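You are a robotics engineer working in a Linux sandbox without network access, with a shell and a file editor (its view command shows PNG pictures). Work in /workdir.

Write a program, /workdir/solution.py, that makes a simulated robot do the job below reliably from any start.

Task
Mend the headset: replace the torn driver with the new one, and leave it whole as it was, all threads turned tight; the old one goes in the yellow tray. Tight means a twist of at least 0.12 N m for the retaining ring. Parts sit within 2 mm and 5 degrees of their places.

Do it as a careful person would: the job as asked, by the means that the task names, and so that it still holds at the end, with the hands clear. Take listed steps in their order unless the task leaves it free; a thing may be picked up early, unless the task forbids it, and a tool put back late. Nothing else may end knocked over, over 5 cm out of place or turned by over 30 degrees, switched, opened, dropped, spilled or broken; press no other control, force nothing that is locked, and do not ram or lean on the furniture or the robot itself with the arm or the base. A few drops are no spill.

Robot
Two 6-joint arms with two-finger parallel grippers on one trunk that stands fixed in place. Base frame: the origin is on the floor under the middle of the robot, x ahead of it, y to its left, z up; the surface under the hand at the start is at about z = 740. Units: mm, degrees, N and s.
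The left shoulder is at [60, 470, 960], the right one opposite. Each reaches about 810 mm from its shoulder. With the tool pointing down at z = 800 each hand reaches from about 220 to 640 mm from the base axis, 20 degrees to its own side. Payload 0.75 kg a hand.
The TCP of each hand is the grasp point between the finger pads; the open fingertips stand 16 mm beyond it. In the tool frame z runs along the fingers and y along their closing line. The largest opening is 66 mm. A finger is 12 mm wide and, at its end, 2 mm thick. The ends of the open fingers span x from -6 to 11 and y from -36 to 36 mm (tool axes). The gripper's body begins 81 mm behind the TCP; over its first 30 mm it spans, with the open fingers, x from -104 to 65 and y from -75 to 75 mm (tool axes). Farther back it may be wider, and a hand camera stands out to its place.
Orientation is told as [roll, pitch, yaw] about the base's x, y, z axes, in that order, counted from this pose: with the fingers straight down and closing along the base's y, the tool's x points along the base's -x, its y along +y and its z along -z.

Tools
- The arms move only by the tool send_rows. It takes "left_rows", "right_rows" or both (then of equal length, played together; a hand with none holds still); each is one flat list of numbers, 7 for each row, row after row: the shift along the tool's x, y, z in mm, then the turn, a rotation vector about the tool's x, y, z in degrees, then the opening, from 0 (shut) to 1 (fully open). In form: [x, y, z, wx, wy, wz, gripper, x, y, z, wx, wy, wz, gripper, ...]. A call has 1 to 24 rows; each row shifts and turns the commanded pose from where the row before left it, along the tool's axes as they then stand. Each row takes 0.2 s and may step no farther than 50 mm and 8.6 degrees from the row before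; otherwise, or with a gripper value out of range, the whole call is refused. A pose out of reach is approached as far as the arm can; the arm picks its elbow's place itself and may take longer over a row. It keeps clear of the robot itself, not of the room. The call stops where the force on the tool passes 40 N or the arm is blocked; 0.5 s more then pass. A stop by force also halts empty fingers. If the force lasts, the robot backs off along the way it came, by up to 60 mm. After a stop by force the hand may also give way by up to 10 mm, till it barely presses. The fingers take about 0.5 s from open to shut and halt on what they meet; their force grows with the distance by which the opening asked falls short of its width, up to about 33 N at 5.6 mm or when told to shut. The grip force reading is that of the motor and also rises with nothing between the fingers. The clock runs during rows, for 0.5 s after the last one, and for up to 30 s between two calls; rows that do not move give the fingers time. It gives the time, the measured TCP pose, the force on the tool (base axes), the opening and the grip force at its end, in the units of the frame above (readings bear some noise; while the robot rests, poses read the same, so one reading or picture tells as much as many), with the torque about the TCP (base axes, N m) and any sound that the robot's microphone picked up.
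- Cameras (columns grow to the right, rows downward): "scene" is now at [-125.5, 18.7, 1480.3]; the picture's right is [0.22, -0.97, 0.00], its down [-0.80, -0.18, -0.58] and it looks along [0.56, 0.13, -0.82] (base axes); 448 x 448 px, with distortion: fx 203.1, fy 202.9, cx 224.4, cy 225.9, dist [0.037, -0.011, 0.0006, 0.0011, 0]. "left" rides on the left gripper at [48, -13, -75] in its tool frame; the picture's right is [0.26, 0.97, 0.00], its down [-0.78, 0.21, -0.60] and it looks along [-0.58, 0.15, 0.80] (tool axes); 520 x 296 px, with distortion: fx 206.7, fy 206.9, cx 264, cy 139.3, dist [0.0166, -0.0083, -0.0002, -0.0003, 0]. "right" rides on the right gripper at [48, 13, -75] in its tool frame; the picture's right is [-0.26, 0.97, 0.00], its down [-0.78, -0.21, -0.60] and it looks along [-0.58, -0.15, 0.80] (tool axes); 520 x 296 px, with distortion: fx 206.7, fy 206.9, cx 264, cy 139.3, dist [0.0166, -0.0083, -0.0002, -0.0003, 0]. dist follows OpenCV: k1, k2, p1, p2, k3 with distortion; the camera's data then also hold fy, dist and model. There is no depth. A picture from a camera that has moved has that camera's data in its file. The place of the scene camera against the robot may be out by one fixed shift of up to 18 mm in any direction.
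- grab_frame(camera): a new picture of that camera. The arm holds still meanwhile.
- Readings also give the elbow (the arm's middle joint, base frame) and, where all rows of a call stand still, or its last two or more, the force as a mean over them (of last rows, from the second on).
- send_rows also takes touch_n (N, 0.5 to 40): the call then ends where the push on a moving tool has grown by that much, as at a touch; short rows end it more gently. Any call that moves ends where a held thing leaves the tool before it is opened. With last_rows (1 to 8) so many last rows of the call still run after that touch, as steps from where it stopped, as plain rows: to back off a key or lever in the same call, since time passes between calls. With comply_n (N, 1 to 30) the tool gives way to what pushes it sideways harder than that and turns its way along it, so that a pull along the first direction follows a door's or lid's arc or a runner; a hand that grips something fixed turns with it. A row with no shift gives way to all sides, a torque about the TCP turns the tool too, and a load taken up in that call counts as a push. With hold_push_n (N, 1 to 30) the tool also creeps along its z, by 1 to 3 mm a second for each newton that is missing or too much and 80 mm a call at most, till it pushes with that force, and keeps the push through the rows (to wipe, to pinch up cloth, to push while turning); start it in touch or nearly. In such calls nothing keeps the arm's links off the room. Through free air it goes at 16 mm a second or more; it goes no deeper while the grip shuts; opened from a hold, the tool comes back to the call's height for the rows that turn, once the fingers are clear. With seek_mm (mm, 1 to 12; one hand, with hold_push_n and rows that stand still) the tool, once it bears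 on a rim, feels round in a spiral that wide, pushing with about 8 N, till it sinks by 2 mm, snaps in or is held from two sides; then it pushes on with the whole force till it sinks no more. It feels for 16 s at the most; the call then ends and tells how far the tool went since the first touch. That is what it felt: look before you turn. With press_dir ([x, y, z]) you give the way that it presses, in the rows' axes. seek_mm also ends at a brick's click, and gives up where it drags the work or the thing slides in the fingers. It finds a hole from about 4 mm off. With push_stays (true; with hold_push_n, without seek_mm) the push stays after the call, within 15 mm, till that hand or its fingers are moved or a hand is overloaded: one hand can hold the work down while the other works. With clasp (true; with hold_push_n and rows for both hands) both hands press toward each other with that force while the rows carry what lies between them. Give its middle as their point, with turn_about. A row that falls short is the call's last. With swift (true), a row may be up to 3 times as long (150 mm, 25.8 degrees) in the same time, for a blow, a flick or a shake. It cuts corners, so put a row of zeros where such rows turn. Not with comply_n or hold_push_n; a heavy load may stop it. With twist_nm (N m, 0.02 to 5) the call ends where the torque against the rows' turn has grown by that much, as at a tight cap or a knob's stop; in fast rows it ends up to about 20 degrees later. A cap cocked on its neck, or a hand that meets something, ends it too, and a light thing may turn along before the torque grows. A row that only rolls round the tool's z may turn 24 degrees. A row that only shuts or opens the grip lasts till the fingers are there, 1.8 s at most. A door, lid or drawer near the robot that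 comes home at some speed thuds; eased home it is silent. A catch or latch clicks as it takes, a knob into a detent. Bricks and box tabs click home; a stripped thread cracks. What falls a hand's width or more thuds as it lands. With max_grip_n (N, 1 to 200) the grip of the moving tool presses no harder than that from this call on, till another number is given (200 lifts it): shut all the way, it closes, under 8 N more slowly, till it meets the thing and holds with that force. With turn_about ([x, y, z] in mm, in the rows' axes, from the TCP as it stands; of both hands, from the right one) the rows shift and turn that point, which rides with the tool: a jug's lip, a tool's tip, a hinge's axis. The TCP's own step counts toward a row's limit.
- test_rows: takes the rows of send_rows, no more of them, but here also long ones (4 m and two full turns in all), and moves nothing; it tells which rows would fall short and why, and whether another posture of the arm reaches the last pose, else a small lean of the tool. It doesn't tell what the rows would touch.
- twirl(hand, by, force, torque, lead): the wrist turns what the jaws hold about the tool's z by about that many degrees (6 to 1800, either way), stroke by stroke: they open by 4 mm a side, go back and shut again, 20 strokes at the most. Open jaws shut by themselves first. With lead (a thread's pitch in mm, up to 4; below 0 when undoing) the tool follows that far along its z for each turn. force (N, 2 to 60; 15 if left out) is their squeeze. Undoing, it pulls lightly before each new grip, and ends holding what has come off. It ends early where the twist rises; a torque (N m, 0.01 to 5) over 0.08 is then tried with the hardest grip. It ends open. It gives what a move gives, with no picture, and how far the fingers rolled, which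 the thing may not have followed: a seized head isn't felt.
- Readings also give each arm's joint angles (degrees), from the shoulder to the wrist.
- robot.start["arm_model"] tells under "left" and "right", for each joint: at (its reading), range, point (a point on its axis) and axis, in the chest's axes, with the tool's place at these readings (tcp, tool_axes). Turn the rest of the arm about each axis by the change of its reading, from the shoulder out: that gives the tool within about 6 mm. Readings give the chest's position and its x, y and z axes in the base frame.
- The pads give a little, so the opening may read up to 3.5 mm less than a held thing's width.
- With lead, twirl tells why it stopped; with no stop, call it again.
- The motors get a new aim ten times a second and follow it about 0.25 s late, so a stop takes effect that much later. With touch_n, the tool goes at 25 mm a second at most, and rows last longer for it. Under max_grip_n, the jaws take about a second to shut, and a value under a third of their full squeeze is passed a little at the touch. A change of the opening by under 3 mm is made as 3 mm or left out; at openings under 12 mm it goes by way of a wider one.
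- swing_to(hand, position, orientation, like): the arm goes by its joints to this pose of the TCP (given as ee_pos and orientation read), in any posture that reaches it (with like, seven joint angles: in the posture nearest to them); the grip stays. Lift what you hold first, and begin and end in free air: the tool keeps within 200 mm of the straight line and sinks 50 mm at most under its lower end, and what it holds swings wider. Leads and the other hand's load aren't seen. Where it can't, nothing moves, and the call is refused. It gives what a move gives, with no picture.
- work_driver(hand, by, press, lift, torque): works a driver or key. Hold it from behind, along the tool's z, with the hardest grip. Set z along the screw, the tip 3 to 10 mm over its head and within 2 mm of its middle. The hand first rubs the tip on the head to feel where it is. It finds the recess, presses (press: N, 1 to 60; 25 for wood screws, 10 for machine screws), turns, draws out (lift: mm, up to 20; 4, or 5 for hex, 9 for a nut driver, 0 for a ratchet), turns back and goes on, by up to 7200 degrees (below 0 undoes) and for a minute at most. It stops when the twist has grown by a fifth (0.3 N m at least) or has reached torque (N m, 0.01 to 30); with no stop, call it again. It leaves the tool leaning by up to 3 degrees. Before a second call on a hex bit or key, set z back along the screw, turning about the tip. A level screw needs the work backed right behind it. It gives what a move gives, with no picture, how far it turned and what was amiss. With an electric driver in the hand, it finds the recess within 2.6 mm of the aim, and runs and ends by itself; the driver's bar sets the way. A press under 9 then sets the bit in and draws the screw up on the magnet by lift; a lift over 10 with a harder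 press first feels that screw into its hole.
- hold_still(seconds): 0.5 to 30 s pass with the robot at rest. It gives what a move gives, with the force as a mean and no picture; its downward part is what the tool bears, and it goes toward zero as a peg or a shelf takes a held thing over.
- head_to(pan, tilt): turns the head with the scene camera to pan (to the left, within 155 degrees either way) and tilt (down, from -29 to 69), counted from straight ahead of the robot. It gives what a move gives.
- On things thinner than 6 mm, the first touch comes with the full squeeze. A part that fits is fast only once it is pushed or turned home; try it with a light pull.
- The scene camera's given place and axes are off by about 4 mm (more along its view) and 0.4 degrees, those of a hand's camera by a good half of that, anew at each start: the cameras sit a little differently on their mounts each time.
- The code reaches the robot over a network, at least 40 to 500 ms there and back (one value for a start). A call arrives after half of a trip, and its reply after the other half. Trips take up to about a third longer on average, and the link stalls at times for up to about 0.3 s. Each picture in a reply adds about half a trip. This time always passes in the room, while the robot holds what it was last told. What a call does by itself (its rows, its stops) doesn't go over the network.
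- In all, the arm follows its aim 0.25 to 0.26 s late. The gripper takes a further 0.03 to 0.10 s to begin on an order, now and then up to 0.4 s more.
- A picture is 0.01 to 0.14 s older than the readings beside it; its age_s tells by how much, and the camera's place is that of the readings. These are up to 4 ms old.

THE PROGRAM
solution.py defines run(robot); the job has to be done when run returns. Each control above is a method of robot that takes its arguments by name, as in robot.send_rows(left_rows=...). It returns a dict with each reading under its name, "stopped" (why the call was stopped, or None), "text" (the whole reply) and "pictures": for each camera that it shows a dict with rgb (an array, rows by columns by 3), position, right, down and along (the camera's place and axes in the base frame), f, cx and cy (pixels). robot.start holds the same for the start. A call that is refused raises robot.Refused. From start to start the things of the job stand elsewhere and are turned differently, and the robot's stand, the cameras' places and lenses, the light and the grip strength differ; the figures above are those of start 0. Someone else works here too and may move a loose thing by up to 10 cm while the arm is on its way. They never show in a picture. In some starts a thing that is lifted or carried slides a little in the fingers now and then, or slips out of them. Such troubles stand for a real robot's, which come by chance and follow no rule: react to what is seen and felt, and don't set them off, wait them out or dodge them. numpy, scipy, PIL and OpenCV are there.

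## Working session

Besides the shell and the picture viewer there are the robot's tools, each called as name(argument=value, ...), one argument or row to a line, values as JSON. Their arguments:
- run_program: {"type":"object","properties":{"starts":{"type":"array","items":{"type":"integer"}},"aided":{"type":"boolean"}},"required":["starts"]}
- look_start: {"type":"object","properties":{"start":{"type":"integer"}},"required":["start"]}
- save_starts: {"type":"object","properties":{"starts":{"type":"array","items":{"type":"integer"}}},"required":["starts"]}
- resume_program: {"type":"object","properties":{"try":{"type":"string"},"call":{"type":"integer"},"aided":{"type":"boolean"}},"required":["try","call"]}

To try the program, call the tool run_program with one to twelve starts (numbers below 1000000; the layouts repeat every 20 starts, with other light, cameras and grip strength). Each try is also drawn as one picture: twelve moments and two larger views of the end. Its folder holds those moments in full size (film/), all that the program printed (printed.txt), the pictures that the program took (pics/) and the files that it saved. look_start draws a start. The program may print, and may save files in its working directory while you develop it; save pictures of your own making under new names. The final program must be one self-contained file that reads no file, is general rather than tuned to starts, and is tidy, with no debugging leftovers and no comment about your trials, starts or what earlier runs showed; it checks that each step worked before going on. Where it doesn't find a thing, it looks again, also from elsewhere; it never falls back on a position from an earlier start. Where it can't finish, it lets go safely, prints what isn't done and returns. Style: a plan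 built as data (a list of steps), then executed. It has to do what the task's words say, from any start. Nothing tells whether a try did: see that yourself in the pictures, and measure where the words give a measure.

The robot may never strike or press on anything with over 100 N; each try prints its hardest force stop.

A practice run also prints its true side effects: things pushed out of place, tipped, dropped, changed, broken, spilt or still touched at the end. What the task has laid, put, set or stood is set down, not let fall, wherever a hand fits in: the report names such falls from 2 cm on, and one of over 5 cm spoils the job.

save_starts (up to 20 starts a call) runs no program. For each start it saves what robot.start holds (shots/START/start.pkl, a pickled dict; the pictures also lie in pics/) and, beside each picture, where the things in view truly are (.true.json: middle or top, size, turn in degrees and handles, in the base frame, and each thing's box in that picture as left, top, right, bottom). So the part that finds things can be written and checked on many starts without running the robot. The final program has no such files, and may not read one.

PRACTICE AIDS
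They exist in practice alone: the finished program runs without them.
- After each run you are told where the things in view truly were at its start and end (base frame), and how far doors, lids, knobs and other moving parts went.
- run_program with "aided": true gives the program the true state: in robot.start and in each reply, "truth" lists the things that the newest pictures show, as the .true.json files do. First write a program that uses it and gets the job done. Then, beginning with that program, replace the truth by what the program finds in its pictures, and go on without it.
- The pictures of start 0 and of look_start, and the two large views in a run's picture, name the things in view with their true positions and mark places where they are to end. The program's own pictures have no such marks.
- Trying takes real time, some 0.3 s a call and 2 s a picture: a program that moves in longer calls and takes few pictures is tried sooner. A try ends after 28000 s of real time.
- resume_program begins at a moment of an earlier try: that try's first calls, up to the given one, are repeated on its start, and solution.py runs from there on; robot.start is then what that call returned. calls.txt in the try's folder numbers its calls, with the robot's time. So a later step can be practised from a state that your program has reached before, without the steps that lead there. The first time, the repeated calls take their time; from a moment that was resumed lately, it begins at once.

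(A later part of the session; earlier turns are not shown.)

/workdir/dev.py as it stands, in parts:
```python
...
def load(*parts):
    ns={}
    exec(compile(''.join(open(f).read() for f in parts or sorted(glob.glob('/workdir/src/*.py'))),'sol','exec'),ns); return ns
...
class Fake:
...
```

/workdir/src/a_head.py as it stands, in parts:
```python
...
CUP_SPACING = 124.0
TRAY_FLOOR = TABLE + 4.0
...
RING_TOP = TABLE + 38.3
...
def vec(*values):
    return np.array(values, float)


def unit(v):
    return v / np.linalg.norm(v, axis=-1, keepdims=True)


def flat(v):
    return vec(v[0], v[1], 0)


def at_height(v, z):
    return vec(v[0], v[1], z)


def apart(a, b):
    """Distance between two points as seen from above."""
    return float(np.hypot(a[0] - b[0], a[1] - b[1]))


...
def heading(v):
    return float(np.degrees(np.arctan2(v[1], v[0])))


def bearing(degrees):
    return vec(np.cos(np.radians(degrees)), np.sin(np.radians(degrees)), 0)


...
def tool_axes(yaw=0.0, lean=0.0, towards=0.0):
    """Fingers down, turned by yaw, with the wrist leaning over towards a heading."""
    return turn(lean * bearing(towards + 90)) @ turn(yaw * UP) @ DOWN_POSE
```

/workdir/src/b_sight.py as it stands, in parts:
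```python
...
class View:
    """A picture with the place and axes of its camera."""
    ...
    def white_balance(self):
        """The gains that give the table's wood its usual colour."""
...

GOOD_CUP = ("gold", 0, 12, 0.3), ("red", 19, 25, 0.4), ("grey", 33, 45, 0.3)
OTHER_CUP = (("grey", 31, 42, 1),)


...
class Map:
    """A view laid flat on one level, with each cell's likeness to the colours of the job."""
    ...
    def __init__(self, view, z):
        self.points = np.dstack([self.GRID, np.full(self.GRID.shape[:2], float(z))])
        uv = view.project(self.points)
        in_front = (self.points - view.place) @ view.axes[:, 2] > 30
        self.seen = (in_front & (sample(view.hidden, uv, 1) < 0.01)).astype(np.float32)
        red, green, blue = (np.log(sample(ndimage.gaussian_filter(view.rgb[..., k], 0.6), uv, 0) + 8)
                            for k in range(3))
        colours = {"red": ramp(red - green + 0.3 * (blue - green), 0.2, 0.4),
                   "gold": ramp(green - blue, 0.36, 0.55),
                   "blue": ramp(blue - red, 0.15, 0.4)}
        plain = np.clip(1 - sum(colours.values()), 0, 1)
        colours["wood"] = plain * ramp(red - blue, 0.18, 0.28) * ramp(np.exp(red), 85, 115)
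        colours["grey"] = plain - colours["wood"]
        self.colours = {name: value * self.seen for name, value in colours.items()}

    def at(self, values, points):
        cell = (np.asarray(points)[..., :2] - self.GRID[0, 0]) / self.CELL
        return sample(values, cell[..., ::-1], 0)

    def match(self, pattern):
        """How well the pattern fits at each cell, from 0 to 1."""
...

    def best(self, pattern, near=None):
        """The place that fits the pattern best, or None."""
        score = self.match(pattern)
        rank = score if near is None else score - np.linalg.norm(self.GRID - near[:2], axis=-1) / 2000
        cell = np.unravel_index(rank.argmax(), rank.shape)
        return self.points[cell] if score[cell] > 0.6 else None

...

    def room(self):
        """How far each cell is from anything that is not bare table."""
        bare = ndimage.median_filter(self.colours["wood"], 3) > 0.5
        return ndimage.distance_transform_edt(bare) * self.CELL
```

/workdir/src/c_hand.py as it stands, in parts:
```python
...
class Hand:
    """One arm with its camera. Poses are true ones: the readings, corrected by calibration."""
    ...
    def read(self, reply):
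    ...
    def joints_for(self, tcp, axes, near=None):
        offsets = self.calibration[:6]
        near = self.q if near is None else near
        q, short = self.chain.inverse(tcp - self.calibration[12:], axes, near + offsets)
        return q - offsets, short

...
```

```bash
cd /workdir; python3 - <<'E'
s=open('src/b_sight.py').read()
s=s.replace('''GOOD_CUP = ("gold", 0, 12, 0.3), ("red", 19, 25, 0.4), ("grey", 33, 45, 0.3)
OTHER_CUP = (("grey", 31, 42, 1),)
''','''CLOSED_CUP = ("red", 19, 25, 0.6), ("grey", 33, 45, 0.4)
ANY_CUP = (("grey", 31, 42, 1),)
''')
a=s.index('    def best(self'); b=s.index('    def room(self')
s=s[:a]+'''    def best(self, pattern, near):
        """The place not far from near that fits the pattern best, or None."""
        distance = np.linalg.norm(self.GRID - near[:2], axis=-1)
        score = self.match(pattern) * (distance < 300)
        cell = np.unravel_index((score - distance / 2000).argmax(), score.shape)
        return self.points[cell] if score[cell] > 0.6 else None

    def cups(self, way=None):
        """The good cup and the other one, or None. Way leads roughly from the first to the second."""
        closed = self.match(CLOSED_CUP)
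        other = closed if way is None else self.match(ANY_CUP)
        angles = np.arange(0, 360, 3) if way is None else heading(way) + np.arange(-39, 40, 3)
        firsts = self.points[closed > max(0.55, closed.max() - 0.15)]
        if not len(firsts):
            return None
        seconds = firsts[:, None] + CUP_SPACING * np.array([bearing(angle) for angle in angles])
        score = self.at(closed, firsts)[:, None] + self.at(other, seconds)
        i, j = np.unravel_index(score.argmax(), score.shape)
        pair = [firsts[i], seconds[i, j]]
        if way is None:
            pair.sort(key=lambda cup: -self.at(self.match((("yellowness", 0, 11, 1),)), [cup])[0])
        return pair if score[i, j] > 1.2 else None

    def tray(self, colour):
        """The middle of the tray of this colour and the heading of its long side, or None."""
        patches, count = ndimage.label(ndimage.binary_opening(self.colours[colour] > 0.5, iterations=2))
        trays = []
        for label in range(1, count + 1):
            cells = self.GRID[patches == label]
            middle, size, angle = cv2.minAreaRect(cells.astype(np.float32))
            if 85 < min(size) < 135 and 105 < max(size) < 165:
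                trays.append((at_height(middle, TRAY_FLOOR), angle + 90 * (size[1] > size[0])))
        return min(trays, key=lambda tray: abs(tray[0][1]), default=None)

'''+s[b:]
s=s.replace('''        colours["grey"] = plain - colours["wood"]
''','''        colours["grey"] = plain - colours["wood"]
        colours["yellowness"] = green - blue
''')
open('src/b_sight.py','w').write(s)
E
cat > t13.py <<'E'
from dev import *
import json
for st in range(20):
    s=pickle.load(open(f'shots/{st}/start.pkl','rb')); v=View(s['pictures']['scene']); v=View(s['pictures']['scene'],v.white_balance())
    T={t['name']:t for t in json.load(open(glob.glob(f'shots/{st}/pics/*scene.true.json')[0]))['things']}
    m=Map(v,RING_TOP); c=m.cups(); m2=Map(v,755); n=m2.tray('blue'); y=m2.tray('gold')
    e=lambda p,k:None if p is None else (p[:2]-T[k]['centre'][:2]).round(0)
    print(st,c and (e(c[0],'good driver'),e(c[1],'torn driver')),m.at(m.match(CLOSED_CUP),c),m.at(m.match((("yellowness",0,11,1),)),c),'blue',n and e(n[0],'blue spares tray'),'tray',y and e(y[0],'yellow tray'),round(apart(T['new driver']['centre'],T['blue spares tray']['centre'])),[np.round(View(s['pictures'][h]).white_balance(),2) for h in ('left','right')])
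E
python3 t13.py | sed 's/array//g; s/\.0\b//g'
```

```text
0 (([12.,  9.]), ([14.,  8.])) [0.85 0.8 ] [0.43 0.09] blue [4. 7.] tray [14.  8.] 35 [([1.07, 1.04, 1.02]), ([1.15, 1.14, 1.19])]
1 (([-1., 13.]), ([ 1., 12.])) [0.76 0.89] [0.38 0.07] blue [-8. 11.] tray [-1.  9.] 0 [([1.21, 1.13, 1.11]), ([1.18, 1.16, 1.19])]
2 (([20., -6.]), ([20., -6.])) [0.92 0.89] [0.42 0.06] blue [15. -4.] tray [ 23. -14.] 46 [([1.15, 1.13, 1.17]), ([0.98, 0.97, 1.02])]
3 (([ 2., -3.]), ([ 0., -2.])) [0.83 0.87] [0.42 0.08] blue [-5. -3.] tray [ 2. -9.] 0 [([1.13, 1.11, 1.15]), ([1.24, 1.2 , 1.25])]
4 (([-4.,  4.]), ([-3.,  4.])) [0.77 0.82] [0.36 0.08] blue [-12.   4.] tray [-2.  2.] 36 [([1.07, 1.12, 1.22]), ([1.21, 1.2 , 1.32])]
5 (([ 8., 19.]), ([ 6., 18.])) [0.84 0.89] [0.45 0.09] blue [ 1. 20.] tray [12. 16.] 32 [([1.25, 1.21, 1.2 ]), ([1.2 , 1.16, 1.15])]
6 (([ 8., 12.]), ([ 8., 11.])) [0.84 0.88] [0.38 0.07] blue [ 2. 14.] tray [15.  2.] 47 [([1.1 , 1.1 , 1.17]), ([1.09, 1.09, 1.15])]
7 (([13., -3.]), ([11., -2.])) [0.76 0.82] [0.36 0.07] blue [ 1. -2.] tray [16. -8.] 27 [([1.21, 1.19, 1.21]), ([1.22, 1.14, 1.18])]
8 (([5., 2.]), ([9., 2.])) [0.87 0.9 ] [0.43 0.08] blue [0. 2.] tray [11. -3.] 30 [([1.07, 1.02, 0.97]), ([1.22, 1.18, 1.14])]
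9 (([ 3., -9.]), ([ 2., -8.])) [0.96 0.94] [0.43 0.05] blue [ -4. -10.] tray [  8. -12.] 45 [([1.25, 1.26, 1.33]), ([1.26, 1.27, 1.4 ])]
10 (([ 9., 11.]), ([ 7., 10.])) [0.8  0.87] [0.38 0.07] blue [ 3. 10.] tray [10.  4.] 27 [([1.07, 1.04, 1.04]), ([0.91, 0.9 , 0.92])]
11 (([3., 5.]), ([4., 4.])) [0.89 0.85] [0.43 0.08] blue [-4.  4.] tray [11.  1.] 37 [([1.33, 1.33, 1.36]), ([1.28, 1.26, 1.3 ])]
12 (([ 4., -3.]), ([ 2., -2.])) [0.81 0.88] [0.39 0.09] blue [-5. -6.] tray [ 6. -6.] 44 [([1.14, 1.09, 1.08]), ([1.41, 1.4 , 1.45])]
13 (([10., -2.]), ([ 9., -2.])) [0.87 0.85] [0.42 0.08] blue [6. 3.] tray [ 13. -10.] 42 [([1.16, 1.08, 1.08]), ([1.2 , 1.11, 1.13])]
14 (([ 6., -1.]), ([ 8., -1.])) [0.92 0.87] [0.43 0.07] blue [3. 1.] tray [10. -8.] 37 [([1.1 , 1.05, 1.04]), ([1.29, 1.26, 1.29])]
15 (([22.,  4.]), ([22.,  3.])) [0.91 0.93] [0.44 0.07] blue [14.  3.] tray [31. -3.] 34 [([1.47, 1.42, 1.4 ]), ([1.15, 1.12, 1.13])]
16 (([ 9., 12.]), ([ 8., 12.])) [0.74 0.85] [0.38 0.08] blue [ 3. 12.] tray [10.  8.] 31 [([1.12, 1.06, 1.08]), ([1.17, 1.15, 1.21])]
17 (([13.,  2.]), ([13.,  2.])) [0.71 0.84] [0.39 0.09] blue [5. 1.] tray [17. -4.] 44 [([0.97, 0.94, 0.97]), ([1.38, 1.34, 1.4 ])]
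18 (([12.,  8.]), ([14.,  7.])) [0.86 0.86] [0.43 0.08] blue [5. 6.] tray [15.  3.] 47 [([1.29, 1.16, 1.12]), ([1.31, 1.27, 1.29])]
19 (([-2.,  8.]), ([-0.,  9.])) [0.9  0.94] [0.44 0.08] blue [-9.  9.] tray [4. 1.] 42 [([1.28, 1.18, 1.15]), ([1.39, 1.37, 1.42])]
```

```bash
cd /workdir; cat > t14.py <<'E'
from dev import *
import json
box=np.array([(x,y,z) for x in np.linspace(-104,65,12) for y in np.linspace(-75,75,11) for z in (-81,-111)])
for st in range(20):
    s=pickle.load(open(f'shots/{st}/start.pkl','rb')); H=Hand(Fake(s),'right'); L=Hand(Fake(s),'left')
    T={t['name']:t for t in json.load(open(glob.glob(f'shots/{st}/pics/*scene.true.json')[0]))['things']}
    a,b=flat(T['torn driver']['centre']),flat(T['good driver']['centre']); way=unit(a-b); out=[]
    for d in (-20,-10,0,10,20,30):
        R=tool_axes(heading(way)-90+d,43,heading(-way)+d); p=at_height(b+39*way,790)-R@vec(3,0,16)
        q,sh=H.joints_for(p,R,vec(50,40,70,20,50,40)); P=p+box@R.T
        out.append('%3d %3d %3d %s%3d'%(q[2],q[3],q[4],'X' if sh>.1 else ' ',np.hypot(*(P-a)[:,:2].T).min()))
    print('%2d'%st,'|'.join(out),L.joints_for(at_height(a,785),tool_axes())[0].round(0))
E
python3 t14.py
```

```text
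 0  88 -17   6   91| 88  44   9   95| 85  57  18   96| 81  57  28   95| 75  55  38   91| 67  51  48   85 [44. 38. 88.  0. 54. 44.]
 1 104  89  13   91|100  77  22   95| 96  69  31   96| 90  62  40   95| 83  56  50   91| 74  51  59   85 [49. 64. 37.  0. 80. 49.]
 2 106 104   8   91|104  85  17   95|100  74  26   96| 95  66  35   95| 88  59  44   91| 81  54  53   84 [54. 35. 93.  0. 52. 54.]
 3 103  99   6   90|101  83  15   94| 98  73  24   95| 93  66  33   94| 86  59  42   90| 79  54  52   84 [52. 37. 90.  0. 53. 52.]
 4 115 132  10   90|113 102  17   94|110  85  25   95|105  74  33   94| 99  65  41   90| 93  58  50   84 [55. 45. 74.  0. 61. 55.]
 5  93  69  19   91| 89  64  28   95| 83  59  38   96| 76  54  48   95| 67  50  58   91| 55  46  69   85 [51. 32. 99.  0. 49. 51.]
 6  67  -1  17   91| 65  24  20   95| 62  37  27   96| 55  42  37   95| 45  43  48   91| 27  41  63 X 85 [ 37.  31. 102.   0.  48.  37.]
 7  82  16   9   91| 80  45  16   95| 77  52  25   96| 71  52  35   95| 63  50  45   91| 53  47  56   85 [41. 46. 73.  0. 62. 41.]
 8  88  54  12   91| 85  59  21   95| 80  57  31   96| 74  54  41   95| 66  51  51   91| 55  47  62   85 [ 47.  32. 100.   0.  49.  47.]
 9 104 117   4   90|103  88  12   94|100  77  21   95| 95  69  30   94| 89  62  40   90| 82  56  49   84 [54. 33. 97.  0. 50. 54.]
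10 104 -38  -2   91|102  90  10   95|100  78  19   97| 96  70  28   95| 90  63  37   91| 83  57  47   85 [51. 38. 87.  0. 55. 51.]
11  88  59  16   91| 84  59  25   95| 79  57  35   97| 71  53  45   95| 62  49  56   91| 50  46  67   85 [ 50.  27. 109.   0.  44.  50.]
12  78  54  27   90| 72  53  37   94| 64  50  47   95| 54  47  58   94| 38  44  71   90|  2  43  99 X 84 [45. 38. 88.  0. 54. 45.]
13  92  66  15   91| 88  63  25   95| 83  59  34   96| 76  55  44   95| 67  51  54   91| 57  47  65   85 [49. 34. 96.  0. 50. 49.]
14  56 -20  25   91| 57   0  22   94| 55  19  25   96| 51  32  32   94| 43  37  42   91| 27  38  55 X 84 [ 35.  24. 115.   0.  41.  35.]
15  81 -35  13   91| 81   7  10   95| 80  41  15   96| 77  50  23   95| 71  51  33   91| 64  50  44   85 [ 43.  29. 105.   0.  46.  43.]
16  85  59  21   91| 81  58  30   95| 74  54  40   96| 66  51  51   95| 55  47  62   91| 40  44  74   85 [ 49.  31. 102.   0.  48.  48.]
17  91  66  23   90| 86  61  33   94| 79  56  43   96| 71  52  53   94| 61  48  63   90| 48  44  74   84 [50. 37. 90.  0. 53. 50.]
18  80 -36  13   91| 80   3  10   95| 79  38  15   96| 76  49  23   95| 71  51  33   91| 63  49  43   85 [ 43.  26. 110.   0.  44.  43.]
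19  97  -8   1   90| 96  70   9   94| 93  69  18   95| 89  64  28   94| 83  59  37   90| 76  54  47   84 [49. 33. 98.  0. 49. 49.]
```

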